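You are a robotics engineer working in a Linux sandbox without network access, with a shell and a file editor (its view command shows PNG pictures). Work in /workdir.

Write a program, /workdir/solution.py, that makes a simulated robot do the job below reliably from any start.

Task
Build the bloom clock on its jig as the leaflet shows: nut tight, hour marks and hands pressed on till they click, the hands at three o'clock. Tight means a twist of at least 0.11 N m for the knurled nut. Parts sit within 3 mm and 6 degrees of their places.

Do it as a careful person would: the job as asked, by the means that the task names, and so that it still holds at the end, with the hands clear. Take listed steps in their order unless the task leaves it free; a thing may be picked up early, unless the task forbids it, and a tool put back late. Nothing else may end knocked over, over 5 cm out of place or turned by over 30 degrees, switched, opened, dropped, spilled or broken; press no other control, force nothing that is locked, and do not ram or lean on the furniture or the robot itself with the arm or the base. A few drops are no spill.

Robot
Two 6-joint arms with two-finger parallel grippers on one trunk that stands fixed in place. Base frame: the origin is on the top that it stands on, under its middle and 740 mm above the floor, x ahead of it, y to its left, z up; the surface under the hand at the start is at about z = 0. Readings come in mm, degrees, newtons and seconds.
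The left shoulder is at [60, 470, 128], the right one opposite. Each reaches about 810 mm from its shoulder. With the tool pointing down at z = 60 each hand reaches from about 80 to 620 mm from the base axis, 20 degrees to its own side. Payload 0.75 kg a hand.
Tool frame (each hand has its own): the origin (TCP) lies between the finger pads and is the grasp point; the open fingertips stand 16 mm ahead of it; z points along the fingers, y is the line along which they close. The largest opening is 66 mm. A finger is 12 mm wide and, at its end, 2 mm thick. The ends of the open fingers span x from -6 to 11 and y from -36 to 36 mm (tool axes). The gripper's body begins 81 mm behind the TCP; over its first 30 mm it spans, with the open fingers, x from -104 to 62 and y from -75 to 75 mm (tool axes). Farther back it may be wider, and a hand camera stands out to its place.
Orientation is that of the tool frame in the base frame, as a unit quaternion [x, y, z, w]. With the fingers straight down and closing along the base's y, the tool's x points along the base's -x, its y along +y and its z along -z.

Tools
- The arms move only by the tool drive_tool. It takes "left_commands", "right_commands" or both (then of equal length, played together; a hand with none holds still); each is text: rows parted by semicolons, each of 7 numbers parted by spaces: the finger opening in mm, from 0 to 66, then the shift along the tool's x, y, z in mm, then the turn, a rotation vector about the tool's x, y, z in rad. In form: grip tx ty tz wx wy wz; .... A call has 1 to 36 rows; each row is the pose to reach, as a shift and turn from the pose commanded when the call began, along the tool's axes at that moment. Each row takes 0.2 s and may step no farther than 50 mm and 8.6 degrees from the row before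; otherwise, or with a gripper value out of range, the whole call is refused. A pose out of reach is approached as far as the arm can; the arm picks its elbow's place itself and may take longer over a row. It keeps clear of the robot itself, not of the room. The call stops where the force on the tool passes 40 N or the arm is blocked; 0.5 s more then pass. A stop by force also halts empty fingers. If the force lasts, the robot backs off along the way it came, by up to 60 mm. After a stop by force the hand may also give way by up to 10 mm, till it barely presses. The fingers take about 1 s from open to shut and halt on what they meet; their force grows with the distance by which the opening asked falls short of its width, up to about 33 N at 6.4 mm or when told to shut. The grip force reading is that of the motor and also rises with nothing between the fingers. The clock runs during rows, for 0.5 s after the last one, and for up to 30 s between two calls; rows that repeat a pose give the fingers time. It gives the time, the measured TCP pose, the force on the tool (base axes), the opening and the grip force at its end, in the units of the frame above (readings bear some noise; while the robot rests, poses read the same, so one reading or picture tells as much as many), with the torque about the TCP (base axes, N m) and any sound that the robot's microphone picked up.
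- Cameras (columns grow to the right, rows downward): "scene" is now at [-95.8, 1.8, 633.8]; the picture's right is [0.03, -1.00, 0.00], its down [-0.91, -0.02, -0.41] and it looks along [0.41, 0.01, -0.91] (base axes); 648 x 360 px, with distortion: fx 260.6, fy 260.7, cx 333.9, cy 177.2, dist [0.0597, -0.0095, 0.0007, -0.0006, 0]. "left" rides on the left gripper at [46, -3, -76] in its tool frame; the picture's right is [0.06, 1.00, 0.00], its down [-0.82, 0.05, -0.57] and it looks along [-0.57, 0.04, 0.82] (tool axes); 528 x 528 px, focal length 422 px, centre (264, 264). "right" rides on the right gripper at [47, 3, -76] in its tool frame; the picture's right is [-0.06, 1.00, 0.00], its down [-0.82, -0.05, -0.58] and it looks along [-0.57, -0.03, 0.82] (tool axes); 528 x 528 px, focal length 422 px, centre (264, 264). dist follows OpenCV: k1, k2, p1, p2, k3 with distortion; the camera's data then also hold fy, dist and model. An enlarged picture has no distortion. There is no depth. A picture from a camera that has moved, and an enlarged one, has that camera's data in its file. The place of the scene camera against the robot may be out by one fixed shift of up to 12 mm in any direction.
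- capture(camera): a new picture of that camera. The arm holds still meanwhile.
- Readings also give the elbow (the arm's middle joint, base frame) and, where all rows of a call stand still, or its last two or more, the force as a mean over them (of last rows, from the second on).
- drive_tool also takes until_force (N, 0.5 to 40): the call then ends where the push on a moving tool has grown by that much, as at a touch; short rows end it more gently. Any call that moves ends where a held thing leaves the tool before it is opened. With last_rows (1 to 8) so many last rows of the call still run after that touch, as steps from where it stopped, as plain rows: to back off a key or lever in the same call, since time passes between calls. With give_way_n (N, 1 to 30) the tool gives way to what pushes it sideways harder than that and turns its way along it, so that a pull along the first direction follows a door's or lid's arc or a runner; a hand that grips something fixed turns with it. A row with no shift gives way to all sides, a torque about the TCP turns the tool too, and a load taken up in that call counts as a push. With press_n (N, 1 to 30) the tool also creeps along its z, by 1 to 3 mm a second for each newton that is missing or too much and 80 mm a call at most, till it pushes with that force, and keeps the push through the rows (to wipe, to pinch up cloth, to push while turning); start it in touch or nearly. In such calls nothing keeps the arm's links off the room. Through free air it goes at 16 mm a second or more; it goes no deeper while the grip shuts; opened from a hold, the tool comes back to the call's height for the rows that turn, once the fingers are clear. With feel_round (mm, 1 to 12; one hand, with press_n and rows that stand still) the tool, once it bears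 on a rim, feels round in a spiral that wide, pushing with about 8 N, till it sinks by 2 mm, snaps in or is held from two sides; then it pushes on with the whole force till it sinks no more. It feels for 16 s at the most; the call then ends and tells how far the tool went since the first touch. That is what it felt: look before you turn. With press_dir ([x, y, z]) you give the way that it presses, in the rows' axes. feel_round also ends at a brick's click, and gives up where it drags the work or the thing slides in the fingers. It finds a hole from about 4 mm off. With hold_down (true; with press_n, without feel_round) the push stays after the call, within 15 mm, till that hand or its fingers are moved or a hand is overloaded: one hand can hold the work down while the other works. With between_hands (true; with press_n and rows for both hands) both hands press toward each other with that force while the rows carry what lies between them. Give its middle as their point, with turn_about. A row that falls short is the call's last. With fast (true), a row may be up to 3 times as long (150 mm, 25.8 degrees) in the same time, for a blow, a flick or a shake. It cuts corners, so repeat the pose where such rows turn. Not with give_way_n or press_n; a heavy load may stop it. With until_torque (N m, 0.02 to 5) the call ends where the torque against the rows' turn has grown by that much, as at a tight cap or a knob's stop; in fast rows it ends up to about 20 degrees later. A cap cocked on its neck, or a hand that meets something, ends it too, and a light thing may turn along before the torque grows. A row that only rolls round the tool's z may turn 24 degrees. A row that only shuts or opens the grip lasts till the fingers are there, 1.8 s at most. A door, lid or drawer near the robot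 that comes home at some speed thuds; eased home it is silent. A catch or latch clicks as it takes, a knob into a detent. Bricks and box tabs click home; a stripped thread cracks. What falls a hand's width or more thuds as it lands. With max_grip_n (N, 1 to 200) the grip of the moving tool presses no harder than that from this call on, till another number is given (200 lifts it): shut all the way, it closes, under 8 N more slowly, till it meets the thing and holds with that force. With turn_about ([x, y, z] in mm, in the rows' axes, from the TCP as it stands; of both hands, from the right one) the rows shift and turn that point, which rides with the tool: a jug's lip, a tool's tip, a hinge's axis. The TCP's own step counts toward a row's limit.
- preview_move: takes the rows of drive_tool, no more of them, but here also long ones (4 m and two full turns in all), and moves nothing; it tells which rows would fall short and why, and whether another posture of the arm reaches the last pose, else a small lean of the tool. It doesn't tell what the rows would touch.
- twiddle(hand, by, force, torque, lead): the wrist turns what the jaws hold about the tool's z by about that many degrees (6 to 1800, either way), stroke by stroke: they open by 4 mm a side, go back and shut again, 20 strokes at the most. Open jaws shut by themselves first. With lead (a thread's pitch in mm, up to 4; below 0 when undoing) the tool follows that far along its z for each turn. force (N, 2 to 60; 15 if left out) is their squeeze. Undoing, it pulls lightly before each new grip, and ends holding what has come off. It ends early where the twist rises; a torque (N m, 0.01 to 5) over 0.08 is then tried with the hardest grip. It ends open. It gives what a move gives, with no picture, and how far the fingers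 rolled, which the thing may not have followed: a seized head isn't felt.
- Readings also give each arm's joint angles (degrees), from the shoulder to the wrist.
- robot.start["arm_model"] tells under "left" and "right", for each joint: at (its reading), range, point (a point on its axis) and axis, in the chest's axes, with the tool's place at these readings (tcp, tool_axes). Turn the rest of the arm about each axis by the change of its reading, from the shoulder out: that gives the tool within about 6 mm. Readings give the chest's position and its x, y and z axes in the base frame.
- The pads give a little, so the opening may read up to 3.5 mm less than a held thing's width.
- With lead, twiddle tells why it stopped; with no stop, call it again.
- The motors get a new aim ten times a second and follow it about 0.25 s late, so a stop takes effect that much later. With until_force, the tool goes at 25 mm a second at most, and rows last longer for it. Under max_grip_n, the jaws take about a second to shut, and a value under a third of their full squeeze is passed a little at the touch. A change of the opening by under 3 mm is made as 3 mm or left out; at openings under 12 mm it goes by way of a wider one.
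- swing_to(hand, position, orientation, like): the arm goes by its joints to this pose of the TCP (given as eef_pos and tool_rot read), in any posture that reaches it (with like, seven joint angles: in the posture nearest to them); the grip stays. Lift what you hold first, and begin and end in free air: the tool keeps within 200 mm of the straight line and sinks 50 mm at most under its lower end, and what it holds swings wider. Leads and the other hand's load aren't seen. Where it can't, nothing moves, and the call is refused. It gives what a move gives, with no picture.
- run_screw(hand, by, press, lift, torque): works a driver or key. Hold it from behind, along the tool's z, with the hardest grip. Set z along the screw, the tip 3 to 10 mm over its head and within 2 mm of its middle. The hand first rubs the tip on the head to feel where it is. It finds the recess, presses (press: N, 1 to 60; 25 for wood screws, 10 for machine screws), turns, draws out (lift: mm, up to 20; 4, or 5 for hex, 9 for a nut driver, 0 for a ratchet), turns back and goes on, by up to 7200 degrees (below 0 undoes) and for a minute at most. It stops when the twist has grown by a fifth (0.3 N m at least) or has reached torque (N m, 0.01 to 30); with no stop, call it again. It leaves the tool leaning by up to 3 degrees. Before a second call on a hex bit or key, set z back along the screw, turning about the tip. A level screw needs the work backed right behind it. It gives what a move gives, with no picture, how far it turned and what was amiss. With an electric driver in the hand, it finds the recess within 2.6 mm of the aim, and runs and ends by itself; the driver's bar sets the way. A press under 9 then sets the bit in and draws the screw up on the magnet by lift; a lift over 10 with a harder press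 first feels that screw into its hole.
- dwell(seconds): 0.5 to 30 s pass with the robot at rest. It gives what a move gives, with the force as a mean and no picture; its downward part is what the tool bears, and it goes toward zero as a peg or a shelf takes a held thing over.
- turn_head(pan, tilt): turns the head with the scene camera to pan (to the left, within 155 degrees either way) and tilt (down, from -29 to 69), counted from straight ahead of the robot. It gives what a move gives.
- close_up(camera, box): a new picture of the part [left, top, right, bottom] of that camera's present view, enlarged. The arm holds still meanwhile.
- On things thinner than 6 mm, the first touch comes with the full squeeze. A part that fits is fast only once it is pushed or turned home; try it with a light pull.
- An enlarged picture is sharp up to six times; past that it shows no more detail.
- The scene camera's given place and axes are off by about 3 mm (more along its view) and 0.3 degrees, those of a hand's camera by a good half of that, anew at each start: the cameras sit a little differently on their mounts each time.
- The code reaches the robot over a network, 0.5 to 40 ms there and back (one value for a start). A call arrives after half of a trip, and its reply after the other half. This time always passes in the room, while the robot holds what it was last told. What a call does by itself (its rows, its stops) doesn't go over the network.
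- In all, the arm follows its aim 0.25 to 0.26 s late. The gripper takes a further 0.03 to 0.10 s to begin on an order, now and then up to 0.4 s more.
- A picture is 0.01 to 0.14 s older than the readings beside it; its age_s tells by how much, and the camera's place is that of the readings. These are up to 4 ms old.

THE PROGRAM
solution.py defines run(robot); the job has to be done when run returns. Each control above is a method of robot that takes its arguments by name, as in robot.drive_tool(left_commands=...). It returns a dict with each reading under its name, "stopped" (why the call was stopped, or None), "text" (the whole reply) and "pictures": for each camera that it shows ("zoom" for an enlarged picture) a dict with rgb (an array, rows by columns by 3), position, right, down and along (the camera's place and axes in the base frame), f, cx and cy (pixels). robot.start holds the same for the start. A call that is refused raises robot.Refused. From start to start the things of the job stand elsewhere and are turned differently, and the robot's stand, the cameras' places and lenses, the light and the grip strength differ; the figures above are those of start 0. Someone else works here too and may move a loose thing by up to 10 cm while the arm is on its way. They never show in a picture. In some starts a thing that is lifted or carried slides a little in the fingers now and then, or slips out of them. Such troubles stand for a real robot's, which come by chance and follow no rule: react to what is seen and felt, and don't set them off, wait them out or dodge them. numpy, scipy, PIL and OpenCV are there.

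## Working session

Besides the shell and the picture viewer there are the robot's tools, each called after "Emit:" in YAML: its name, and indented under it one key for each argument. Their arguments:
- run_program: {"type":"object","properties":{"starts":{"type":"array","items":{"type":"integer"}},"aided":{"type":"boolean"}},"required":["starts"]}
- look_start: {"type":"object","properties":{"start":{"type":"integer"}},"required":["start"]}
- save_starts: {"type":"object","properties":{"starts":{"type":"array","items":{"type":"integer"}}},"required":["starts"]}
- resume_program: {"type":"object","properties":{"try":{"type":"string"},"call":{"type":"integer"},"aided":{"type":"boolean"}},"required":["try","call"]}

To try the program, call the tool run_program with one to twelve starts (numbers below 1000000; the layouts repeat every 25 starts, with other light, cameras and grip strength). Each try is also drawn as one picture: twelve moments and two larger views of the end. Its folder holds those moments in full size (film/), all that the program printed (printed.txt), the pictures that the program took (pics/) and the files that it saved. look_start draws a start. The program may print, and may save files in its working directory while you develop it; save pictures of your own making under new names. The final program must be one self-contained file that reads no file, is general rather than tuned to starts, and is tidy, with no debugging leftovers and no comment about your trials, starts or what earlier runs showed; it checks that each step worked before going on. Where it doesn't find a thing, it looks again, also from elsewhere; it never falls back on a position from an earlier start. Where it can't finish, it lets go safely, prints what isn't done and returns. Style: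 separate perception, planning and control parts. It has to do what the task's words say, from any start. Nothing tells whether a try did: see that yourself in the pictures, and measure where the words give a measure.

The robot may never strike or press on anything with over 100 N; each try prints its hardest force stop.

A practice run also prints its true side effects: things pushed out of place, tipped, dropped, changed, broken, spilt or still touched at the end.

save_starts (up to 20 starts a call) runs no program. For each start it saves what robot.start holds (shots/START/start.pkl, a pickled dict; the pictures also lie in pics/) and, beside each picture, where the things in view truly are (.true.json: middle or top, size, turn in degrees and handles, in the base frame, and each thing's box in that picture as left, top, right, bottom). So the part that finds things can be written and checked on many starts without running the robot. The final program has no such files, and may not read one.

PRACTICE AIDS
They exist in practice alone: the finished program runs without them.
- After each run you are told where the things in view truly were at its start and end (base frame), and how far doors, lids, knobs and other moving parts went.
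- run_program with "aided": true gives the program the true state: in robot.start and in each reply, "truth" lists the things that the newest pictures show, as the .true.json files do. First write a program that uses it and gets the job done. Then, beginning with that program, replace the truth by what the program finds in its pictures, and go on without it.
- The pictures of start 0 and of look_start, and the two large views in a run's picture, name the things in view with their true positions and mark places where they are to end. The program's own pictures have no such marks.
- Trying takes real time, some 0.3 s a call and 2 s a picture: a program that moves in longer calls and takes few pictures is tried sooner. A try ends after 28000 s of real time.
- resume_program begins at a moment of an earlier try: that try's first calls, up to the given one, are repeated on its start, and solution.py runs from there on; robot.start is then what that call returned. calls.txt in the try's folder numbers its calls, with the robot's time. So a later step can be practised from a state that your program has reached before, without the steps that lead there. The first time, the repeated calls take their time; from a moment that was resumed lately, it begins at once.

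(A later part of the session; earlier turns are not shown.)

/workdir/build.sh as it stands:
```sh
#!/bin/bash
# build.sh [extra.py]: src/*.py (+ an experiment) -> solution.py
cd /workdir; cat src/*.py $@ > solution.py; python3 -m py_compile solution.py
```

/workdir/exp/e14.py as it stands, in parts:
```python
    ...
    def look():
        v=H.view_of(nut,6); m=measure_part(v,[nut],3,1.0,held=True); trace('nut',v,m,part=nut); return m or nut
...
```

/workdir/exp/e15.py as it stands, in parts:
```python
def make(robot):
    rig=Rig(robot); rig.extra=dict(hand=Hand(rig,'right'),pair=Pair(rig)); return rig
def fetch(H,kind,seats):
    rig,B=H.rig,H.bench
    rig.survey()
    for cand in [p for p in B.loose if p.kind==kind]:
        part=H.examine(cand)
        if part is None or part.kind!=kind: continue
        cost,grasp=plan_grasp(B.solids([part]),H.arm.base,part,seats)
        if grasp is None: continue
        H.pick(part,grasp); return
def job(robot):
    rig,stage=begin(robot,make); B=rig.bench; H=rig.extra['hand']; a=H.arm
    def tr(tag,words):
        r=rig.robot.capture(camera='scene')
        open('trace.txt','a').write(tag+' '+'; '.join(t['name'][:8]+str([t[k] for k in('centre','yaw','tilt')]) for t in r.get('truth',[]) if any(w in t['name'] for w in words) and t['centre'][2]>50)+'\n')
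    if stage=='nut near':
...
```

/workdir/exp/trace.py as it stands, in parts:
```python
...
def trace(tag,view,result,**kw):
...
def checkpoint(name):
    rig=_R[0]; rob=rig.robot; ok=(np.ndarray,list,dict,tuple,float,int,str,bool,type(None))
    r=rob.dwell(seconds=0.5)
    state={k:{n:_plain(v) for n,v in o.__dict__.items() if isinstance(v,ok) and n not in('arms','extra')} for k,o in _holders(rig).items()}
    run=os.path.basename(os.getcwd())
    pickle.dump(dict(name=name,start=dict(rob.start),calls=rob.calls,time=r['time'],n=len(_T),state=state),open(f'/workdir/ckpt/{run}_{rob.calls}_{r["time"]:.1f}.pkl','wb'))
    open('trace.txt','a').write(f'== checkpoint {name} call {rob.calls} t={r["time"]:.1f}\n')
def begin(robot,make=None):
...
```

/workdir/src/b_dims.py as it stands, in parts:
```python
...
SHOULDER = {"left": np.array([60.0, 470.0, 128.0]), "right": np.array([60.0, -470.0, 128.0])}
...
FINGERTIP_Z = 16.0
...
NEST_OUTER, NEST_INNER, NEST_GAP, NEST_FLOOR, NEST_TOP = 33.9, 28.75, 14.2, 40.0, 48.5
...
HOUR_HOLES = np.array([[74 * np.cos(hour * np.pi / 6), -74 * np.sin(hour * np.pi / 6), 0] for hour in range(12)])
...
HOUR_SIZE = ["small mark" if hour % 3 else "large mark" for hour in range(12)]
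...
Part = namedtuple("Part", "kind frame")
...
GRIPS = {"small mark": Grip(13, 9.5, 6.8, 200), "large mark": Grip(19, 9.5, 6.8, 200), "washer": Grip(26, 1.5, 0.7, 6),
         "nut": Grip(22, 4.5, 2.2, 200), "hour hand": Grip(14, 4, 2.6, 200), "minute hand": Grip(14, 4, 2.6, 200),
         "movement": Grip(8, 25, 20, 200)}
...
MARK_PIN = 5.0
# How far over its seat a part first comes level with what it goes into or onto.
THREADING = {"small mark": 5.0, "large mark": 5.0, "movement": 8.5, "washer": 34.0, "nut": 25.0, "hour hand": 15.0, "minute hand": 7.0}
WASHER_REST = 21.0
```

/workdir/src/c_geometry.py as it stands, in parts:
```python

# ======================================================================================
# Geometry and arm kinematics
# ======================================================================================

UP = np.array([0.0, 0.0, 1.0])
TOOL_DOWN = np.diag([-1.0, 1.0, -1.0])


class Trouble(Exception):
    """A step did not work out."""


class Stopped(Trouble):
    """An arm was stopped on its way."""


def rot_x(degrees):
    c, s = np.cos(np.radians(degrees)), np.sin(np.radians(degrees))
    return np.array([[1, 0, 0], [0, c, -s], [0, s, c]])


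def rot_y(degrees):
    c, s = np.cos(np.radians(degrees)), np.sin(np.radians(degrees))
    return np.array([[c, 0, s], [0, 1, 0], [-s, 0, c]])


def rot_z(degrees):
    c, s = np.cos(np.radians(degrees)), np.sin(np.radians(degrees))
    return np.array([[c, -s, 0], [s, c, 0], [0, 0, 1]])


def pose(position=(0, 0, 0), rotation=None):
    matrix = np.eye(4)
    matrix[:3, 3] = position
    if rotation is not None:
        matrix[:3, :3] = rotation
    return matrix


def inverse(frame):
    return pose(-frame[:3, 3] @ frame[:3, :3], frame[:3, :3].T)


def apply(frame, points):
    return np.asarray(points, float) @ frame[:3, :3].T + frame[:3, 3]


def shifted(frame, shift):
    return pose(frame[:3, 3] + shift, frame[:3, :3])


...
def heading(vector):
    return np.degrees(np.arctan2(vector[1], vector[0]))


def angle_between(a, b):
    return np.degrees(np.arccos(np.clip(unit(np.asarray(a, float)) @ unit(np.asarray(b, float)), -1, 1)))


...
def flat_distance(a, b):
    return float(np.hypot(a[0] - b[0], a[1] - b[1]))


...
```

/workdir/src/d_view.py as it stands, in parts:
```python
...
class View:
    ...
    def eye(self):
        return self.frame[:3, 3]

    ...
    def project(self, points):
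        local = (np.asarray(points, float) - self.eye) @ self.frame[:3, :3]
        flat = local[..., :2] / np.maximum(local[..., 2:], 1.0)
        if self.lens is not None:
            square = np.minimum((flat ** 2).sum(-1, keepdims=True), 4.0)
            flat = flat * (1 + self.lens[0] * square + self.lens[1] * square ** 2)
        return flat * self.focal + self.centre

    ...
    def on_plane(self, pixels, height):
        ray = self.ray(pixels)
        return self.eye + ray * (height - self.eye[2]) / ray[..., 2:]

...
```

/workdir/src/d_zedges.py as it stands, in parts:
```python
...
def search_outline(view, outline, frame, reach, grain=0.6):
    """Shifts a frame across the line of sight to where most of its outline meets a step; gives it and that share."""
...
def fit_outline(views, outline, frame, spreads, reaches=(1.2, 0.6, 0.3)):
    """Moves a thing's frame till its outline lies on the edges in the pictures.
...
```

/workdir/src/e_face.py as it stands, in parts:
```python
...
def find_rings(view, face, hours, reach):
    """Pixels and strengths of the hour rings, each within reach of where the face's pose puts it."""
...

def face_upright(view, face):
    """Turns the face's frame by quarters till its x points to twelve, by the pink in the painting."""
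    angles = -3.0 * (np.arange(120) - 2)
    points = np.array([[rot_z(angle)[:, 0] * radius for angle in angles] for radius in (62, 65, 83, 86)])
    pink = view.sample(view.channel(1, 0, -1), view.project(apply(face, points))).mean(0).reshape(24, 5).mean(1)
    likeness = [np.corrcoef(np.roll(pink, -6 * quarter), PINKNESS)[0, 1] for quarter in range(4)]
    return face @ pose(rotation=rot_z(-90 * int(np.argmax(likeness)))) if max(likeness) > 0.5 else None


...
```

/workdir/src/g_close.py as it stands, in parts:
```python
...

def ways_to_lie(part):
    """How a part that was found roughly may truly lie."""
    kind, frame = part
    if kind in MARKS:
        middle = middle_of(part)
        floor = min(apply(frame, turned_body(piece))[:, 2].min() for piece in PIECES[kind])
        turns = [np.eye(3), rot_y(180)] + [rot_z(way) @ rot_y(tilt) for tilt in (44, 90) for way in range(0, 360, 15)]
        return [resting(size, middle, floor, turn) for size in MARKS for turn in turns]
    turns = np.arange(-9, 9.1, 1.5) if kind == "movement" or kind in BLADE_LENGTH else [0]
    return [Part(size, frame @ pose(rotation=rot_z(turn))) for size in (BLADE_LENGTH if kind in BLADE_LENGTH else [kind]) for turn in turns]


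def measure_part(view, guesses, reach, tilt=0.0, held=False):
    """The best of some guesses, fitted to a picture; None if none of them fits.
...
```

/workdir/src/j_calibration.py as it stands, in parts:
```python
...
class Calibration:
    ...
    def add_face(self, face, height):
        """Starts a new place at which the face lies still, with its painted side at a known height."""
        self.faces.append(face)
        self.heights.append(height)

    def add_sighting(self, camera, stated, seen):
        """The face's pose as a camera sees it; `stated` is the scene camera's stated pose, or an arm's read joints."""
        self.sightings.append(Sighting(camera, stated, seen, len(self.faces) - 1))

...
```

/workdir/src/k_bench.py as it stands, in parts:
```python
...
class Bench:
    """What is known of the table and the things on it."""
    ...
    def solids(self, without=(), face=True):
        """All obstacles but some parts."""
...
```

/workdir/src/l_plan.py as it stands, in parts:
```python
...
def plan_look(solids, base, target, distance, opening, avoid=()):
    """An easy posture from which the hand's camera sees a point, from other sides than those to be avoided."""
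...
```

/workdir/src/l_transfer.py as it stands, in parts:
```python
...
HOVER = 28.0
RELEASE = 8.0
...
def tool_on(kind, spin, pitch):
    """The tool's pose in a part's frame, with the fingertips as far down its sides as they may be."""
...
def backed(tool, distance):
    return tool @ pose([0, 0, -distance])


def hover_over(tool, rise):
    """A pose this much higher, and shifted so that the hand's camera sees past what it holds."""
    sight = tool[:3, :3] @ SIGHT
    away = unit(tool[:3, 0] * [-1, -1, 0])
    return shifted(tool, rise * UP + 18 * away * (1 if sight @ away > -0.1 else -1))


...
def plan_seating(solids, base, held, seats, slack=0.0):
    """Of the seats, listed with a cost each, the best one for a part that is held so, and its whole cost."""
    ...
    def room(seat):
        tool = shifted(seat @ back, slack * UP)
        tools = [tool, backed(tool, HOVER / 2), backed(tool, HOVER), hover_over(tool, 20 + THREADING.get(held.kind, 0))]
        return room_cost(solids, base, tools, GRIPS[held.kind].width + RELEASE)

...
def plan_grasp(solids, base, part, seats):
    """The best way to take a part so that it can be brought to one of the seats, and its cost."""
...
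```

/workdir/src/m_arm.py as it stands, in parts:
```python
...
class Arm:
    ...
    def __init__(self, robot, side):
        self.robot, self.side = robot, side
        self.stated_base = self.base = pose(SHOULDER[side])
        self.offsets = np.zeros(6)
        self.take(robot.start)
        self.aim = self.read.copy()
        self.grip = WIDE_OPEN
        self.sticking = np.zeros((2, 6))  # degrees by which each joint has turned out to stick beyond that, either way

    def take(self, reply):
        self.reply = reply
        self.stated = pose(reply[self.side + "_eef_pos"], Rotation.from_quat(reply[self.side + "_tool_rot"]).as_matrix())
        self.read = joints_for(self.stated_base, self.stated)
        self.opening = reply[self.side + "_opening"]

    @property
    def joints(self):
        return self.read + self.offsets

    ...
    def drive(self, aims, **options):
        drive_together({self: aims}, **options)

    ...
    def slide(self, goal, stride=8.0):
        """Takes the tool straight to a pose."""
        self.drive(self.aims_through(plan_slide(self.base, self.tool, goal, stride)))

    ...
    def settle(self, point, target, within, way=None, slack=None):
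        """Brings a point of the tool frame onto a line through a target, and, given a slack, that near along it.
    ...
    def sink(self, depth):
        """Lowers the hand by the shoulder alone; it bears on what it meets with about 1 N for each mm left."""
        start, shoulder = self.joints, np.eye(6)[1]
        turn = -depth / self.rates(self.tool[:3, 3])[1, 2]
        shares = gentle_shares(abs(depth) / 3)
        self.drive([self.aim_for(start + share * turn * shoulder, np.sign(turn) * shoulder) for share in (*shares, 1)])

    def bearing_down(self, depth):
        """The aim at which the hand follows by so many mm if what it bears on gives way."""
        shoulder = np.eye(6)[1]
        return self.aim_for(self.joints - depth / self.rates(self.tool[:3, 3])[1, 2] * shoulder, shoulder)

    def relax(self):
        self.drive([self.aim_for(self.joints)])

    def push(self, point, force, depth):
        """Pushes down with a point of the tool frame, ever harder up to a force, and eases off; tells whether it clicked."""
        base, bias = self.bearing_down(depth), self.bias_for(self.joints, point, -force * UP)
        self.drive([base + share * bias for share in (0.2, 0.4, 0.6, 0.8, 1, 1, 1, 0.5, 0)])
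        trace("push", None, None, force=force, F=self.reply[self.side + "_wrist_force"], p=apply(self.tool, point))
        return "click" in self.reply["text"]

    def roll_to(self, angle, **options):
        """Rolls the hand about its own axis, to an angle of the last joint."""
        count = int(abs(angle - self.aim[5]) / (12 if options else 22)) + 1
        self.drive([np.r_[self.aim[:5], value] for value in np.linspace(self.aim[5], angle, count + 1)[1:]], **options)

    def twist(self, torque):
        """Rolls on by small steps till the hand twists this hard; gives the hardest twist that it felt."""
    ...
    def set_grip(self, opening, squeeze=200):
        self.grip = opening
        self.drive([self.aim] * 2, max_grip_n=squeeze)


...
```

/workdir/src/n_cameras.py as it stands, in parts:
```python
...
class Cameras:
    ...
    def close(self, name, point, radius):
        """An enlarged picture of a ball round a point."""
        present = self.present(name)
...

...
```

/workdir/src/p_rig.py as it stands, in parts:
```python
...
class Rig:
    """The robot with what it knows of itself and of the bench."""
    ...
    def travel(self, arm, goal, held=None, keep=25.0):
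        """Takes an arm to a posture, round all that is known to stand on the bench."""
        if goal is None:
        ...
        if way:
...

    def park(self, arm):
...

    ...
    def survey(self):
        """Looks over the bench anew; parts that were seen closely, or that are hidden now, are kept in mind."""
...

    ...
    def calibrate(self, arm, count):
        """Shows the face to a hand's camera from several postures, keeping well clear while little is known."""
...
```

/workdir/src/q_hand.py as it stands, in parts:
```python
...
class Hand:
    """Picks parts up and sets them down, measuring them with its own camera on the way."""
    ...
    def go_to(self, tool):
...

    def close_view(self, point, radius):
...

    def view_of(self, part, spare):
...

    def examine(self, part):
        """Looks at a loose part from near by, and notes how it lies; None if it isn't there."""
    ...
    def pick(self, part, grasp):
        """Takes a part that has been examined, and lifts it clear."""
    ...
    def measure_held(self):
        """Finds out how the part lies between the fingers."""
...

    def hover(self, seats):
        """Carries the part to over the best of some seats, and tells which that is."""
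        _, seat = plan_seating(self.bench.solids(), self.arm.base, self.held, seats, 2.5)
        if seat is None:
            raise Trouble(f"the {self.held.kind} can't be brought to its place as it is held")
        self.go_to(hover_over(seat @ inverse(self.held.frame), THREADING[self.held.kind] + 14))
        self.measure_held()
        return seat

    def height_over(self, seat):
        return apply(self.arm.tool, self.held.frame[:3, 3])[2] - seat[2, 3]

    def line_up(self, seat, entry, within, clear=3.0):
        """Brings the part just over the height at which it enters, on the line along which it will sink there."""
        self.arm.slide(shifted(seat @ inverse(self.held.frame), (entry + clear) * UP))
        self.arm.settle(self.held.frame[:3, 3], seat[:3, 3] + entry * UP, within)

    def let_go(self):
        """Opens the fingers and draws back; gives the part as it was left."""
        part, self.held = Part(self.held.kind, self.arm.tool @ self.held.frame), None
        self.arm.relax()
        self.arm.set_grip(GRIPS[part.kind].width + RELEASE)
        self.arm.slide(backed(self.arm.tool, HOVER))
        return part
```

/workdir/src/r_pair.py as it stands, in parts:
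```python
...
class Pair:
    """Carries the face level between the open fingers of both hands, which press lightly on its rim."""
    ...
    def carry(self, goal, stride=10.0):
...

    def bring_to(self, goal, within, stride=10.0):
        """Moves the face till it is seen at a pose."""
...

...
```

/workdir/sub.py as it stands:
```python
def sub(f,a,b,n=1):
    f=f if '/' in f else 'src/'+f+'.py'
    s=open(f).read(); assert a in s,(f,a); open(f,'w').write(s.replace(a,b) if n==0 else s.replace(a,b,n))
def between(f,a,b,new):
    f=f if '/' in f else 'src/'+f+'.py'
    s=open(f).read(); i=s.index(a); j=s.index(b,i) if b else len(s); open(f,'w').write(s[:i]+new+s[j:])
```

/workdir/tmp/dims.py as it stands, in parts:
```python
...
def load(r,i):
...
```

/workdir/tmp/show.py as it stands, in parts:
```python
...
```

```bash
cd /workdir; cat runs/034_start0/trace.txt | cut -c1-190; grep '\[.[a-z]' runs/034_start0/drive.txt | cut -c1-260;  python3 tmp/show.py 5 320 034_0:all
```

```text
 71 t=449 twist q=79.22 tq=[0.22 0.01 0.07]
 72 t=450 twist q=79.78 tq=[ 0.47 -0.33  0.12]
 73 t=451 twist q=80.02 tq=[ 0.53 -0.04  0.23]
nut clock mo[[308.0, -60.0, 65.0], 0.0, 0]; painted [[308.0, -60.0, 62.0], -89.0, 0]; knurled [[308.0, -60.0, 69.0], -5.0, 0]
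 74 t=458 final off=[-1.25  1.15  0.2 ] turn=[0.   0.05 0.98]
== checkpoint nut call 329 t=459.6
 75 t=464 examine large mark [ 393.3  -315.72    7.  ] tilt 0.0 ([(0.91, 'la', 0), (0.57, 'la', 49), (0.54, 'la', 44), (0.57, 'la', 47)], 0.91) d=[ 0.36 -0.26  0.  ] [0. 0. 0.]
 76 t=469 hover large mark [ 393.38 -315.48    7.  ] tilt 0.0 ([(0.97, 'la', 0)], 0.94) d=[0.09 0.23 0.  ] [0. 0. 0.]
 77 t=473 settle ok=1.0 secs=2.2 miss=[-0.14  0.22  0.27]
 78 t=474 gripped opening=17.4 off=[-0.23  0.02  0.15]
 79 t=476 held large mark [ 392.62 -315.22   33.92] tilt 0.5 ([(0.98, 'la', 0)], 1.0) d=[-0.16 -0.01  0.04] [0.26 0.28 0.  ]
 80 t=482 held large mark [315.52  31.49  78.34] tilt 0.5 ([(0.98, 'la', 0)], 0.99) d=[ 0.01 -0.2  -1.71] [-0.49  0.12 -0.  ]
 81 t=482 ring d=[-0.22 -0.26  5.  ] st=[125.82]
 82 t=485 settle ok=1.0 secs=0.0 miss=[ 0.09 -0.11 -2.69]
 83 t=486 sunk h=0.86 off=[-0.67  0.15  0.86]
 84 t=486 held large mark [307.12  16.41  60.74] tilt 0.8 ([(0.89, 'la', 1)], 0.9) d=[ 0.09  0.12 -0.12] [-0.13 -0.09  0.  ]
sunk large ho[[306.0, 14.0, 68.0], 4.0, 1]
 85 t=489 push force=4.0 F=[-3.3 -7.1  2.9] p=[307.21  16.61  60.64]
 86 t=489 pushed h=0.64 c=0.0
 87 t=491 push force=8.0 F=[-4.6 -7.2  3. ] p=[307.31  16.85  60.67]
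 88 t=491 pushed h=0.67 c=0.0
 89 t=493 push force=12.0 F=[-5.2 -9.5  1.4] p=[307.27  16.74  59.66]
 90 t=493 pushed h=-0.34 c=0.0
pushed large ho[[306.0, 14.0, 67.0], 4.0, 0]
 91 t=493 held large mark [307.16  16.55  59.9 ] tilt 0.8 ([(0.86, 'la', 1)], 0.93) d=[-0.11 -0.19  0.25] [-0.01 -0.01 -0.  ]
 92 t=498 left large mark [307.09  17.22  59.33] tilt 0.0 ([(0.84, 'la', 0)], 0.9) d=[-0.07  0.25 -0.67] [0. 0. 0.]
 93 t=506 examine small mark [ 356.67 -244.17    7.  ] tilt 0.0 ([(0.95, 'sm', 0), (0.55, 'sm', 87), (0.53, 'sm', 102), (0.56, 'sm', 52)], 0.91) d=[ 0.25  0.03 -0.  ] [0. 0. 0.]
 94 t=509 hover small mark [ 356.64 -244.19    7.  ] tilt 0.0 ([(0.97, 'sm', 0)], 0.97) d=[-0.03 -0.02  0.  ] [0. 0. 0.]
 95 t=512 settle ok=1.0 secs=1.1 miss=[0.27 0.21 0.08]
 96 t=513 gripped opening=11.4 off=[ 0.35 -0.86  0.01]
 97 t=516 held small mark [ 356.89 -245.23   34.09] tilt 0.5 ([(1.0, 'sm', 0)], 0.98) d=[-0.2  -0.11 -0.04] [-0.08  0.35  0.  ]
 98 t=519 held small mark [387.48 -80.34  79.99] tilt 0.0 ([(1.0, 'sm', 0)], 0.99) d=[ 0.04  0.11 -0.19] [0.19 0.03 0.  ]
 99 t=519 ring d=[ 0.12 -0.17  5.  ] st=[120.64]
100 t=529 settle ok=1.0 secs=7.8 miss=[ 0.01  0.02 -2.22]
101 t=530 sunk h=0.64 off=[-0.4  -1.04  0.64]
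102 t=530 held small mark [373.93 -93.39  61.47] tilt 0.5 ([(0.92, 'sm', 0)], 0.78) d=[-0.21 -0.14  0.83] [ 0.2  -0.31  0.  ]
sunk small ho[[372.0, -96.0, 68.0], -89.0, 1]; large ho[[307.0, 14.0, 67.0], 4.0, 0]
103 t=533 push force=4.0 F=[-0.3  0.3  5.1] p=[374.08 -93.    60.47]
104 t=533 pushed h=0.47 c=0.0
105 t=535 push force=8.0 F=[ -9.3 -10.6   1. ] p=[373.94 -92.94  59.46]
106 t=535 pushed h=-0.54 c=0.0
pushed small ho[[372.0, -96.0, 67.0], -88.0, 1]; large ho[[307.0, 14.0, 67.0], 4.0, 0]
107 t=535 held small mark [374.1  -93.13  60.36] tilt 1.3 ([(0.75, 'sm', 1)], 0.72) d=[ 0.16 -0.19  0.9 ] [-0.63 -0.39 -0.  ]
108 t=539 left small mark [374.12 -93.09  60.61] tilt 0.0 ([(0.9, 'sm', 0)], 0.86) d=[-0.39 -0.89  0.61] [0. 0. 0.]
493.3 r n=9 [307.2   16.55  85.81] q=[63.2 29.7 75.6 -1.2 57.1  1.8] F=[-5.2 -9.5  1.4] op=17.4 gf=32.9  ['heard: snap']
535.3 r n=9 [376.63 -90.09  81.5 ] q=[50.4 32.  70.4 -0.9 78.5  4.4] F=[ -9.3 -10.6   1. ] op=11.5 gf=32.5  ['heard: snap']
```

View /workdir/tmp/a.png

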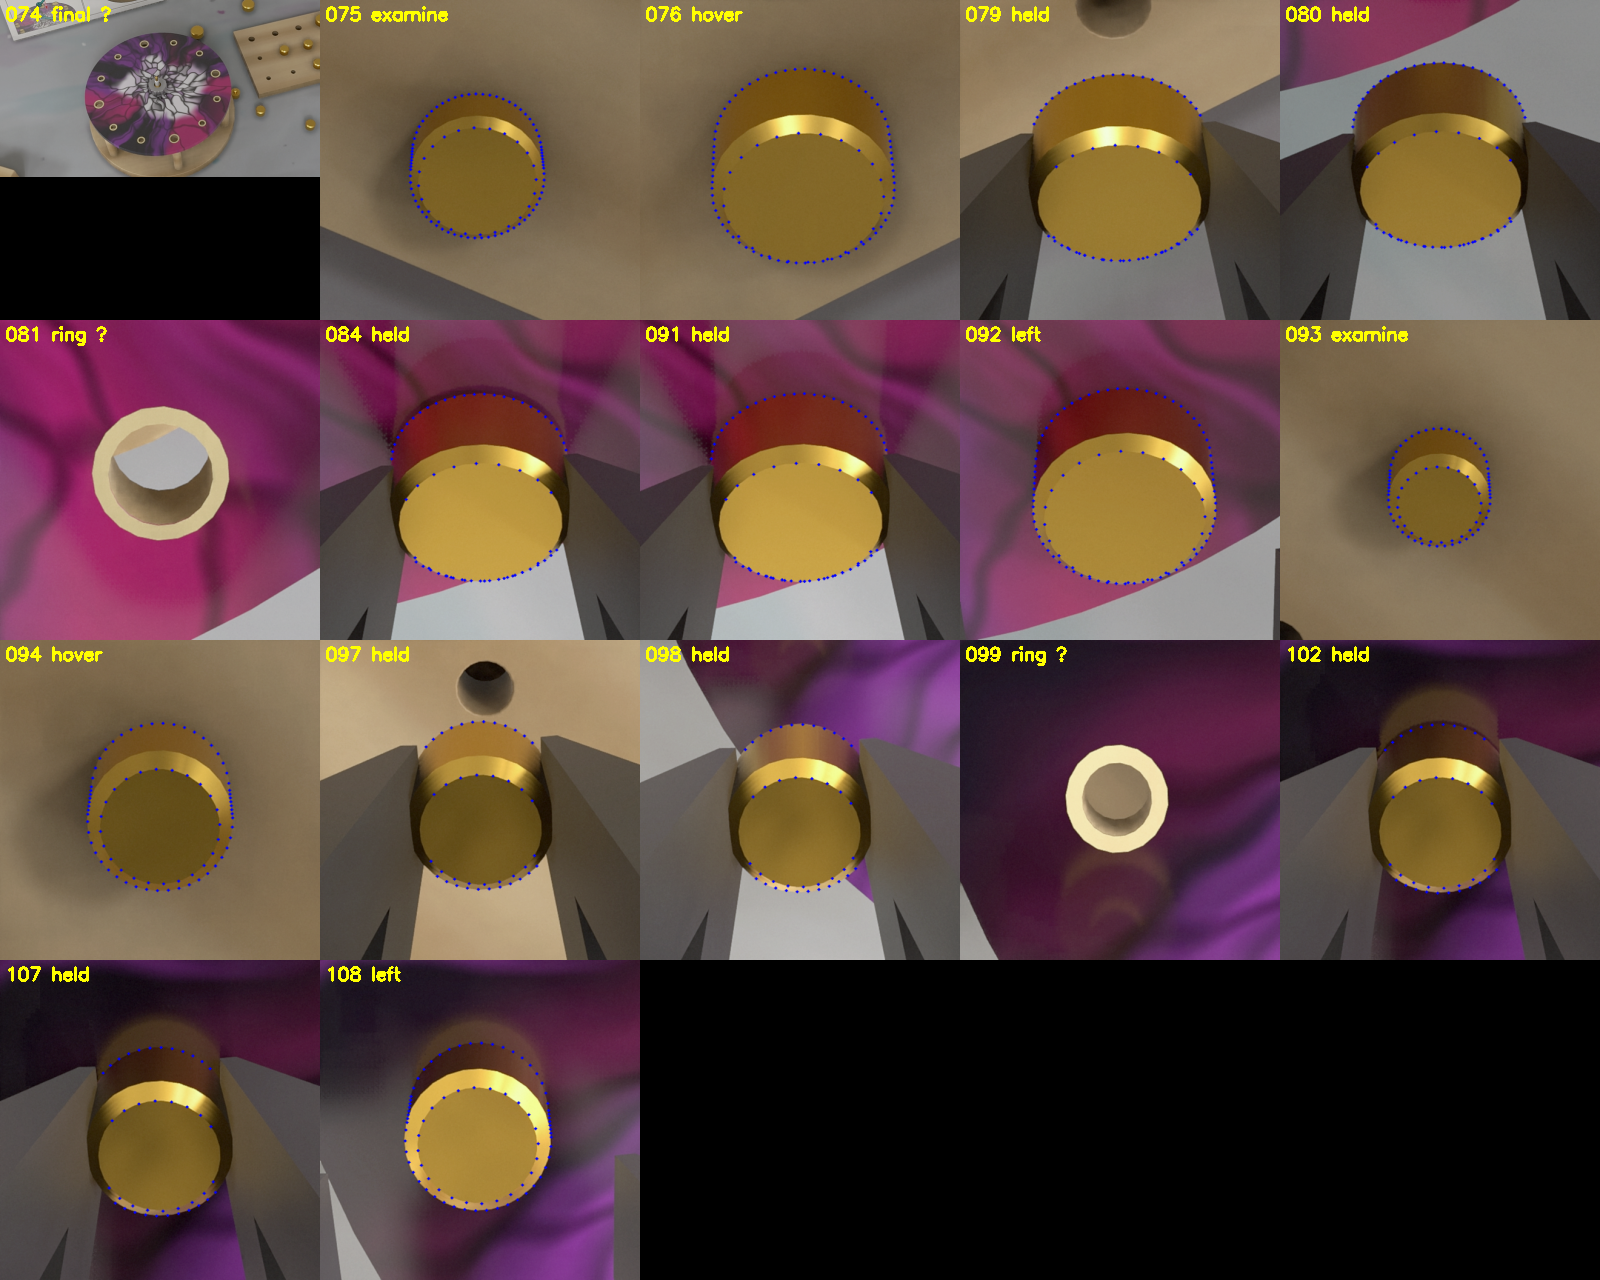

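```bash
cd /workdir
cat > tmp/t.py <<'E'
exec(open('/workdir/exp/dev.py').read())
base=pose(SHOULDER['right'])
for s in range(20):
    T={}
    for f in glob.glob(f'shots/{s}/pics/*.true.json'):
        for t in json.load(open(f))['things']: T[(t['name'],tuple(t['centre']))]=t
    odd=[(t['name'][:5],t['centre'],t['tilt']) for t in T.values() if t['tilt']>5 and ('mark' in t['name'] or 'hand' in t['name'] or 'nut' in t['name'] or 'washer' in t['name'] or 'movem' in t['name'])]
    print(s,sum('mark' in t['name'] for t in T.values()),odd)
for jig in ((307,-60),(357,-60),(307,-110),(357,-110)):
    B=Bench(); B.jig=pose([*jig,0]); B.face=pose([*jig,65]); B.leaflet=pose([jig[0]+168,-90,0])
    marks=[Part(HOUR_SIZE[h],B.face@pose(HOUR_HOLES[h]-5*UP)) for h in range(12)]
    print(jig); t=time.time()
    for h in range(12):
        B.fitted=[m for k,m in enumerate(marks) if k!=h]+[Part('movement',pose([*jig,40]))]; S=B.solids()
        print(h,' '.join(f'{c:4.1f}' if c<99 else '   -' for c in (plan_seating(S,base,Part(HOUR_SIZE[h],inverse(tool_on(HOUR_SIZE[h],0,p))),[(0,marks[h].frame)])[0] for p in (-55,-45,-35,-25,-10,0,10,25,35,45,55))))
    print(time.time()-t)
E
python3 tmp/t.py
```

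```text
0 11 []
1 12 []
2 12 [('small', [268.0, -261.0, 7.0], 180), ('small', [285.0, -294.0, 6.0], 90)]
3 8 []
4 12 [('small', [313.0, -171.0, 6.0], 90)]
5 12 [('large', [390.0, -183.0, 8.0], 44)]
6 11 [('small', [335.0, -316.0, 6.0], 90)]
7 12 [('large', [468.0, -319.0, 8.0], 42)]
8 12 [('small', [284.0, -307.0, 6.0], 90)]
9 6 []
10 11 [('small', [485.0, -258.0, 7.0], 180)]
11 11 []
12 11 []
13 8 [('small', [438.0, -223.0, 6.0], 90)]
14 6 []
15 12 [('small', [285.0, -223.0, 6.0], 90)]
16 8 [('large', [402.0, -185.0, 8.0], 45), ('small', [290.0, -276.0, 6.0], 90)]
17 10 []
18 12 []
19 11 [('small', [260.0, -344.0, 6.0], 90)]
(307, -60)
0  7.1  4.8  2.8  1.2  0.2  1.8  1.6  1.9  2.9  4.4  7.1
1  6.8  4.9  3.0  1.4  0.2  0.0  0.7  1.7  2.7  4.1  6.1
2  6.8  4.9  3.1  1.4  0.2  0.0  0.2  1.3  2.5  3.9  5.8
3  6.8  5.0  3.2  1.5  0.2  0.0  0.2  1.1  2.3  3.7  5.8
4  6.8  5.0  3.2  1.6  0.2  0.0  0.2  1.0  2.2  3.6  5.5
5  6.8  5.0  3.2  1.6  0.2  0.0  0.2  1.1  2.3  3.8  6.0
6  7.4  5.0  3.2  1.5  0.2  0.0  0.2  1.4  2.5  4.3  6.5
7  6.8  4.9  3.1  1.4  0.2  0.0  0.7  1.7  2.7  5.4    -
8  7.1  4.8  2.8  1.2  0.2  1.7  1.5  1.9  2.9  5.4  9.5
9  6.9  4.7  2.8  1.1  1.0    -  2.7  2.2  3.0  4.4  7.7
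10  6.8  4.7  2.8  1.1    -    -  3.1  2.3  3.1  4.5  7.2
11  6.8  4.7  2.7  1.1  1.1    -  2.7  2.2  3.1  4.4  6.5
3.235900640487671
(357, -60)
0  6.9  4.7  2.7  1.0    -    -  3.1  2.2  3.1  4.5  6.7
1  6.8  4.8  2.9  1.3  0.2  1.7  1.5  2.0  2.9  4.3  6.1
2  6.8  4.9  3.0  1.3  0.2  0.0  0.6  1.6  2.6  4.1  5.8
3  7.0  4.9  3.1  1.5  0.2  0.0  0.2  1.4  2.5  3.9  5.9
4  6.8  5.0  3.2  1.5  0.2  0.0  0.2  1.2  2.4  3.9  5.6
5  6.8  5.0  3.1  1.6  0.2  0.0  0.2  1.3  2.4  3.8  5.9
6  6.8  4.9  3.0  1.4  0.2  0.0  0.4  1.5  2.6  4.0  6.3
7  7.5  4.8  2.9  1.3  0.2  0.8  1.1  1.8  2.8  4.2  7.4
8  6.9  4.7  2.8  1.1  0.9    -  2.5  2.2  3.0  4.5  8.3
9  6.8  4.6  2.7  1.0    -    -  4.0  2.6  3.2  4.5  6.4
10  6.8  4.5  2.6  1.0    -    -    -  2.8  3.3  4.6  7.9
11  6.8  4.6  2.6  1.0    -    -  4.7  2.7  3.3  4.6  6.4
2.8289694786071777
(307, -110)
0  7.2  4.9  2.9  1.4  0.2  0.0  0.6  1.6  2.7  4.3  6.9
1  6.8  4.9  3.1  1.5  0.2  0.0  0.2  1.4  2.5  4.0  6.0
2  6.8  5.0  3.2  1.6  0.2  0.0  0.2  1.1  2.3  3.8  5.7
3  6.8  5.1  3.3  1.6  0.2  0.0  0.2  1.0  2.0  3.5  5.8
4  6.9  5.1  3.3  1.7  0.2  0.0  0.2  1.0  2.0  3.4  5.4
5  6.9  5.1  3.3  1.7  0.2  0.0  0.2  1.0  2.0  3.5  5.2
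6  6.8  5.0  3.2  1.6  0.2  0.0  0.2  1.0  2.1  3.6  6.2
7  6.9  5.0  3.2  1.5  0.2  0.0  0.2  1.3  2.4  4.0  6.2
8  7.0  4.9  3.0  1.4  0.2  0.0  0.5  1.6  2.6  4.0 10.1
9  6.8  4.8  2.9  1.3  0.2  0.5  1.0  1.8  2.8  4.3  6.7
10  6.8  4.8  2.8  1.2  0.2  1.1  1.3  1.9  2.8  4.2  6.0
11  6.8  4.8  3.0  1.3  0.2  0.8  1.1  1.9  2.8  4.2  6.5
3.1880877017974854
(357, -110)
0  7.0  4.8  2.9  1.3  0.2  1.6  1.5  2.0  2.9  4.3  6.7
1  6.9  4.9  2.9  1.4  0.2  0.0  0.7  1.6  2.7  4.2  6.0
2  6.8  5.0  3.1  1.5  0.2  0.0  0.2  1.3  2.4  4.0  5.7
3  7.0  5.0  3.2  1.6  0.2  0.0  0.2  1.1  2.3  3.8  5.9
4  6.8  5.1  3.2  1.6  0.2  0.0  0.2  1.0  2.1  3.6  5.4
5  6.8  5.0  3.2  1.6  0.2  0.0  0.2  1.0  2.1  3.7  5.8
6  7.3  5.0  3.1  1.6  0.2  0.0  0.2  1.2  2.3  4.0  6.2
7  6.8  4.9  3.0  1.5  0.2  0.0  0.3  1.4  2.6  4.0  5.8
8  7.0  4.9  2.9  1.3  0.2  0.5  1.0  1.8  2.8  4.3  6.5
9  6.8  4.8  2.8  1.2  0.2  2.2  1.8  2.0  2.9  4.3  6.4
10  6.8  4.7  2.7  1.2  0.8    -  2.5  2.1  3.1  4.4  6.2
11  6.8  4.8  2.8  1.1  0.7    -  2.3  2.1  3.0  4.4  6.4
3.021345615386963
```

```bash
cd /workdir; cat > tmp/ed.py <<'E'
import sys; sys.path.insert(0,'/workdir')
from sub import *
between('b_dims','# How far over its seat a part first','WASHER_REST','''# The heights over its seat at which a part meets something that it has to slip into or onto, and how true it must be there.
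GATES = {"small mark": [(5.0, 0.35)], "large mark": [(5.0, 0.35)], "movement": [(8.5, 0.35)], "washer": [(34.0, 1.0), (18.7, 0.4)],
         "nut": [(25.0, 1.0), (9.7, 0.4)], "hour hand": [(15.0, 0.6), (8.3, 0.3)], "minute hand": [(7.0, 0.3)]}
# How high over its seat a part comes to rest before it is pressed or screwed on.
LOOSE_HEIGHT = {"small mark": 1.0, "large mark": 1.0, "movement": 0.0, "washer": 0.0, "nut": 6.1, "hour hand": 1.0, "minute hand": 1.0}
# The heights of the seats over the movement's foot.
SEAT_HEIGHT = {"washer": 16.0, "nut": 25.0, "hour hand": 35.0, "minute hand": 43.3}
FACE_HEIGHT = NEST_FLOOR + 25.0
NUT_TWIST = 0.24
''')
sub('l_transfer','20 + THREADING.get(held.kind, 0)','20 + GATES[held.kind][0][0]')
sub('m_arm','''        self.opening = reply[self.side + "_opening"]
''','''        self.opening = reply[self.side + "_opening"]
        self.clicks += any(sound in reply["text"] for sound in ("snap", "click"))
''')
sub('m_arm','''        self.take(robot.start)
''','''        self.clicks = 0
        self.take(robot.start)
''')
sub('m_arm','''and eases off; tells whether it clicked."""''','''and eases off."""''')
sub('m_arm','''        return "click" in self.reply["text"]
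''','')
between('q_hand','    def hover(self','    def let_go','''    def hover(self, seats):
        """Carries the part to over the best of some seats, and tells which that is."""
        _, seat = plan_seating(self.bench.solids(), self.arm.base, self.held, seats, 2.5)
        if seat is None:
            raise Trouble(f"the {self.held.kind} can't be brought to its place as it is held")
        self.go_to(hover_over(seat @ inverse(self.held.frame), GATES[self.held.kind][0][0] + 14))
        self.measure_held()
        return seat

    def height_over(self, seat):
        return apply(self.arm.tool, self.held.frame[:3, 3])[2] - seat[2, 3]

    def lower(self, seat):
        """Threads the part into or onto what takes it, and lets it down as far as it goes without force."""
        arm, (kind, frame) = self.arm, self.held
        for height, within in GATES[kind]:
            arm.slide(shifted(seat @ inverse(frame), (height + 3) * UP))
            arm.settle(frame[:3, 3], seat[:3, 3] + height * UP, within)
        for _ in range(2):
            arm.sink(self.height_over(seat) - LOOSE_HEIGHT[kind] + 1.5)
            trace("sunk", None, None, off=apply(arm.tool, frame[:3, 3]) - seat[:3, 3])
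            if self.height_over(seat) < LOOSE_HEIGHT[kind] + 1.5:
                return
        arm.slide(shifted(arm.tool, (GATES[kind][0][0] + 8 - self.height_over(seat)) * UP))
        raise Trouble(f"the {kind} does not go into its place")

    def press(self, seat):
        """Presses the part home, no harder than it takes; tells whether it clicked."""
        clicks = self.arm.clicks
        for force in (10, 15, 20, 25, 29):
            self.arm.push(self.held.frame[:3, 3], force, max(self.height_over(seat), 0) + 1)
            trace("pushed", None, None, off=apply(self.arm.tool, self.held.frame[:3, 3]) - seat[:3, 3])
            if self.arm.clicks > clicks:
                return True
        return False

    def regrip_nut(self, nut):
        """Takes hold of a nut on its thread, with the wrist wound back; gives the nut as it is seen."""
        self.arm.roll_to(-150)
        view = self.view_of(nut, 6)
        seen = measure_part(view, [nut], 4, 1.0, held=True)
        trace("nut", view, seen, part=nut)
        if seen is None:
            raise Trouble("the nut is not to be seen on its thread")
        self.arm.settle(FINGERTIP_Z * UP, seen.frame[:3, 3] + 3.5 * UP, 0.5, UP, 0.8)
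        self.arm.set_grip(0)
        return seen

    def screw_down(self, nut, seat):
        """Runs a nut that is in the fingers down its thread, stroke by stroke, and tightens it."""
        arm, tight = self.arm, False
        for _ in range(14):
            begun = arm.joints[5]
            arm.drive([arm.bearing_down(1.5)])
            try:
                arm.roll_to(150, until_torque=0.07)
            except Stopped:
                height = nut.frame[2, 3] - seat[2, 3] - (arm.joints[5] - begun) / 360
                trace("met", None, None, h=height)
                if height < 1.2:
                    arm.drive([arm.bearing_down(1.0)])
                    tight = arm.twist(NUT_TWIST) > 0.85 * NUT_TWIST
                else:
                    arm.roll_to(max(arm.aim[5] - 120, -165))
            nut = Part("nut", shifted(nut.frame, (begun - arm.joints[5]) / 360 * UP))
            arm.relax()
            arm.set_grip(GRIPS["nut"].width + RELEASE)
            if tight:
                break
            nut = self.regrip_nut(nut)
        arm.slide(backed(arm.tool, HOVER))
        if not tight:
            raise Trouble("the nut does not come tight")

''')
sub('e_face','def face_upright','''def locate_hole(view, face, hour):
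    """Where an hour's hole is: the likeliest point on the line of sight to its ring."""
    (pixel,), (strength,) = find_rings(view, face, [hour], 4)
    if strength < 10:
        raise Trouble("an hour's hole is not to be seen")
    ray = view.ray(pixel)
    weighted = ray * [1, 1, 4]
    return view.eye + ray * ((apply(face, HOUR_HOLES[hour]) - view.eye) @ weighted) / (ray @ weighted)


def face_upright''')
sub('g_close','def ways_to_lie','''def locate_shaft(view, movement):
    """The movement's frame, shifted level to where its shaft is seen."""
    frame = pose(view.on_plane(view.project(search_outline(view, shaft_outline, movement, 4)[0][:3, 3]), movement[2, 3]), movement[:3, :3])
    frame, share = fit_outline([view], shaft_outline, frame, (1, 1, 0, 0, 0, 0))
    trace("shaft", view, Part("movement", frame), part=Part("movement", movement), share=share)
    if share < 0.5:
        raise Trouble("the movement's shaft is not to be seen")
    return frame


def ways_to_lie''')
open('src/s_job.py','w').write('''

# ======================================================================================
# The job
# ======================================================================================

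class Job:
    """The steps of the leaflet. Each can be begun anew after a mishap."""

    def __init__(self, robot):
        self.rig = Rig(robot)
        self.bench, self.cameras = self.rig.bench, self.rig.cameras
        self.hand, self.pair = Hand(self.rig, "right"), Pair(self.rig)
        self.movement = None
        self.free_hours = list(range(12))

    def steps(self):
        marks = [(f"{size} {number + 1}", partial(self.fit_mark, size))
                 for size in ("large mark", "small mark") for number in range(HOUR_SIZE.count(size))]
        return [("finding the kit", self.set_up), ("movement", self.fit_movement), ("washer", self.fit_washer),
                ("face", self.fit_face), ("nut", self.fit_nut), ("measuring the face", self.measure_face), *marks,
                ("hour hand", partial(self.fit_hand, "hour hand", 3)), ("minute hand", partial(self.fit_hand, "minute hand", 12))]

    def set_up(self):
        rig, bench, arm = self.rig, self.bench, self.hand.arm
        rig.set_up()
        rig.travel(arm, plan_look(bench.solids(), arm.base, apply(bench.jig, 52 * UP), 200, arm.grip))
        view = self.hand.close_view(apply(bench.jig, 30 * UP), 110)
        jig, share = fit_outline([view], jig_outline, bench.jig, (2, 2, 0.5, 0, 0, 1), (3, 1.5, 0.8, 0.4))
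        trace("jig", view, jig, d=jig[:3, 3] - bench.jig[:3, 3], share=share)
        if share < 0.5:
            raise Trouble("the jig is not where it was seen")
        bench.jig = jig

    def candidates(self, kind):
        """The loose parts of a kind, each looked at closely; what only seemed to be of another size comes last."""
        family = [part for part in self.bench.loose if part.kind.split()[-1] == kind.split()[-1]]
        for part in sorted(family, key=lambda part: part.kind != kind):
            if not any(part is other for other in self.bench.examined):
                part = self.hand.examine(part)
            if part is not None and part.kind == kind:
                yield part

    def bring(self, kind, seats):
        """Gets a part into the hand and over one of some seats, and tells which."""
        hand = self.hand
        if hand.held is None:
            self.rig.survey()
            for part in self.candidates(kind):
                _, grasp = plan_grasp(self.bench.solids([part]), hand.arm.base, part, seats)
                if grasp is not None:
                    hand.pick(part, grasp)
                    break
            else:
                raise Trouble(f"no {kind} can be taken")
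        return hand.hover(seats)

    def bring_to_shaft(self, kind, turn):
        """Lets a part down over the movement's shaft; gives its seat."""
        seat = self.bring(kind, [(0, pose(apply(self.movement, SEAT_HEIGHT[kind] * UP), turn))])
        self.movement = locate_shaft(self.hand.close_view(apply(self.movement, 38 * UP), 20), self.movement)
        seat = pose(apply(self.movement, SEAT_HEIGHT[kind] * UP), seat[:3, :3])
        self.hand.lower(seat)
        return seat

    def leave(self, seat):
        """Lets go of the part, and makes sure that it stays in its seat."""
        part = Part(self.hand.let_go().kind, seat)
        view = self.hand.view_of(part, 6)
        seen = measure_part(view, [part], 3)
        trace("left", view, seen, part=part)
        self.bench.fitted.append(part)
        return seen or part

    def fit_movement(self):
        seat = self.bring("movement", [(0, pose([*self.bench.jig[:2, 3], NEST_FLOOR], self.bench.jig[:3, :3]))])
        self.hand.lower(seat)
        self.movement = self.leave(seat).frame

    def fit_washer(self):
        self.leave(self.bring_to_shaft("washer", np.eye(3)))

    def fit_face(self):
        pair, seat = self.pair, pose([*self.movement[:2, 3], FACE_HEIGHT], self.bench.jig[:3, :3])
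        pair.take(seat)
        pair.carry(shifted(pair.face, (FACE_HEIGHT + 60 - pair.face[2, 3]) * UP))
        pair.bring_to(shifted(seat, 60 * UP), 5, 20)
        pair.bring_to(shifted(seat, 32 * UP), 0.8)
        pair.bring_to(shifted(seat, 17.5 * UP), 0.5, 4)
        pair.carry(shifted(seat, -1.5 * UP), 3)
        pair.let_go()
        pair.look()
        self.bench.face = pose([*pair.face[:2, 3], FACE_HEIGHT], rot_z(heading(pair.face[:3, 0])))

    def fit_nut(self):
        hand = self.hand
        seat = self.bring_to_shaft("nut", np.eye(3))
        nut, hand.held = Part("nut", hand.arm.tool @ hand.held.frame), None
        hand.screw_down(nut, seat)
        self.bench.fitted.append(Part("nut", seat))

    def measure_face(self):
        """Measures the face anew now that it is fixed, and the arm against it."""
        rig = self.rig
        for arm in rig.arms.values():
            rig.park(arm)
        view = self.cameras.close("scene", self.bench.face[:3, 3], 110)
        face = fit_face(view, self.bench.face)
        if face is None:
            raise Trouble("the face is not to be seen on the jig")
        rig.calibration.add_face(face, FACE_HEIGHT)
        rig.add_sighting("scene", view.stated, inverse(view.frame) @ face)
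        rig.calibrate(self.hand.arm, 5)
        trace("face", None, None, p=self.bench.face[:3, 3], yaw=heading(self.bench.face[:3, 0]), m=self.movement[:3, 3])

    def press_home(self, seat):
        if not self.hand.press(seat):
            raise Trouble(f"the {self.hand.held.kind} does not click")
        self.leave(seat)

    def fit_mark(self, size):
        face = self.bench.face
        holes = {hour: face @ pose(HOUR_HOLES[hour] - MARK_PIN * UP) for hour in self.free_hours if HOUR_SIZE[hour] == size}
        seat = self.bring(size, [(0, hole) for hole in holes.values()])
        hour = min(holes, key=lambda hour: flat_distance(holes[hour][:3, 3], seat[:3, 3]))
        hole = locate_hole(self.hand.close_view(apply(face, HOUR_HOLES[hour]), 14), face, hour)
        trace("hole", None, None, hour=hour, d=hole - apply(face, HOUR_HOLES[hour]), pitch=angle_between(self.hand.held.frame[:3, 2], -UP))
        seat = pose(hole - MARK_PIN * UP, seat[:3, :3])
        self.hand.lower(seat)
        self.press_home(seat)
        self.free_hours.remove(hour)

    def fit_hand(self, kind, hour):
        self.press_home(self.bring_to_shaft(kind, rot_z(heading(self.bench.face[:3, 0]) - 30 * hour)))
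''')
open('exp/main.py','w').write('''def make(robot):
    J=Job(robot); J.rig.extra=dict(hand=J.hand,pair=J.pair,job=J); return J.rig
def job(robot):
    rig,stage=begin(robot,make); J=rig.extra['job']; steps=J.steps(); names=[n for n,_ in steps]
    if J.movement is None and rig.bench.fitted: J.movement=rig.bench.fitted[0].frame
    at=0 if stage is None else names.index(stage)+1
    for name,step in steps[at:]:
        if name in SKIP: continue
        for k in range(3):
            try: step(); break
            except Trouble as t: trace('TROUBLE',None,None,why=str(t))
        else: return
        checkpoint(name)
    for arm in rig.arms.values(): rig.park(arm)
SKIP=[]
''')
E
python3 tmp/ed.py; echo "SKIP=[f'{s} mark {k}' for s in ('large','small') for k in range(1,9)]" > exp/skip.py; ./build.sh exp/trace.py exp/main.py exp/skip.py
```

```text
(no output)
```

Emit:
resume_program:
  try: "034_start0"
  call: 329

```text
start 0: the program ran to its end; ended at 579 s after 91 calls; force stops 0; side effects: ck minute is still touched; picture: runs/035_start0/film.png
truly, at the start (base frame, mm): clock movement middle [197.0, -165.0, 25.0], turned 7.0 degrees; rubber washer middle [353.0, -357.0, 23.0], turned -90.0 degrees; painted clock face middle [250.0, 177.0, 48.0], turned -124.0 degrees; knurled nut middle [252.0, -284.0, 5.0], turned -14.0 degrees; large hour mark middle [427.0, -141.0, 7.0], turned -92.0 degrees; small hour mark middle [233.0, -239.0, 7.0], turned -153.0 degrees; large hour mark middle [454.0, -228.0, 7.0], turned -1.0 degrees; small hour mark middle [317.0, -283.0, 14.0], turned -90.0 degrees; small hour mark middle [269.0, -338.0, 7.0], turned -66.0 degrees; large hour mark middle [494.0, -352.0, 7.0], turned 22.0 degrees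; small hour mark middle [272.0, -184.0, 7.0], turned 124.0 degrees; small hour mark middle [353.0, -247.0, 14.0], turned -90.0 degrees; large hour mark middle [389.0, -319.0, 14.0], turned -90.0 degrees; small hour mark middle [353.0, -283.0, 14.0], turned -90.0 degrees; small hour mark middle [466.0, -282.0, 7.0], turned -144.0 degrees; hour hand middle [148.0, -296.0, 4.0], turned 35.0 degrees
truly, at the end (base frame, mm): clock movement middle [307.0, -60.0, 65.0], turned 0.0 degrees; painted clock face middle [307.0, -60.0, 62.0], turned -89.0 degrees; knurled nut middle [307.0, -60.0, 69.0], turned -5.0 degrees; large hour mark middle [427.0, -141.0, 7.0], turned -92.0 degrees; small hour mark middle [233.0, -239.0, 7.0], turned -153.0 degrees; large hour mark middle [454.0, -228.0, 7.0], turned -1.0 degrees; large hour mark middle [494.0, -352.0, 7.0], turned 22.0 degrees; small hour mark middle [272.0, -184.0, 7.0], turned 124.0 degrees; small hour mark middle [353.0, -247.0, 14.0], turned -90.0 degrees; large hour mark middle [389.0, -319.0, 14.0], turned -90.0 degrees; hour hand middle [304.0, -79.0, 79.0], turned -101.0 degrees; minute hand middle [342.0, -43.0, 110.0], turned -89.0 degrees; face rest middle [250.0, 177.0, 23.0], turned -124.0 degrees; pin holder middle [353.0, -283.0, 13.0], turned -90.0 degrees; leaflet middle [601.0, -87.0, 133.0], turned -87.0 degrees; oak frame strip middle [312.0, 359.0, 11.0], turned 180.0 degrees
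resumed /workdir/ckpt/034_start0_329_459.6.pkl 459.6
```

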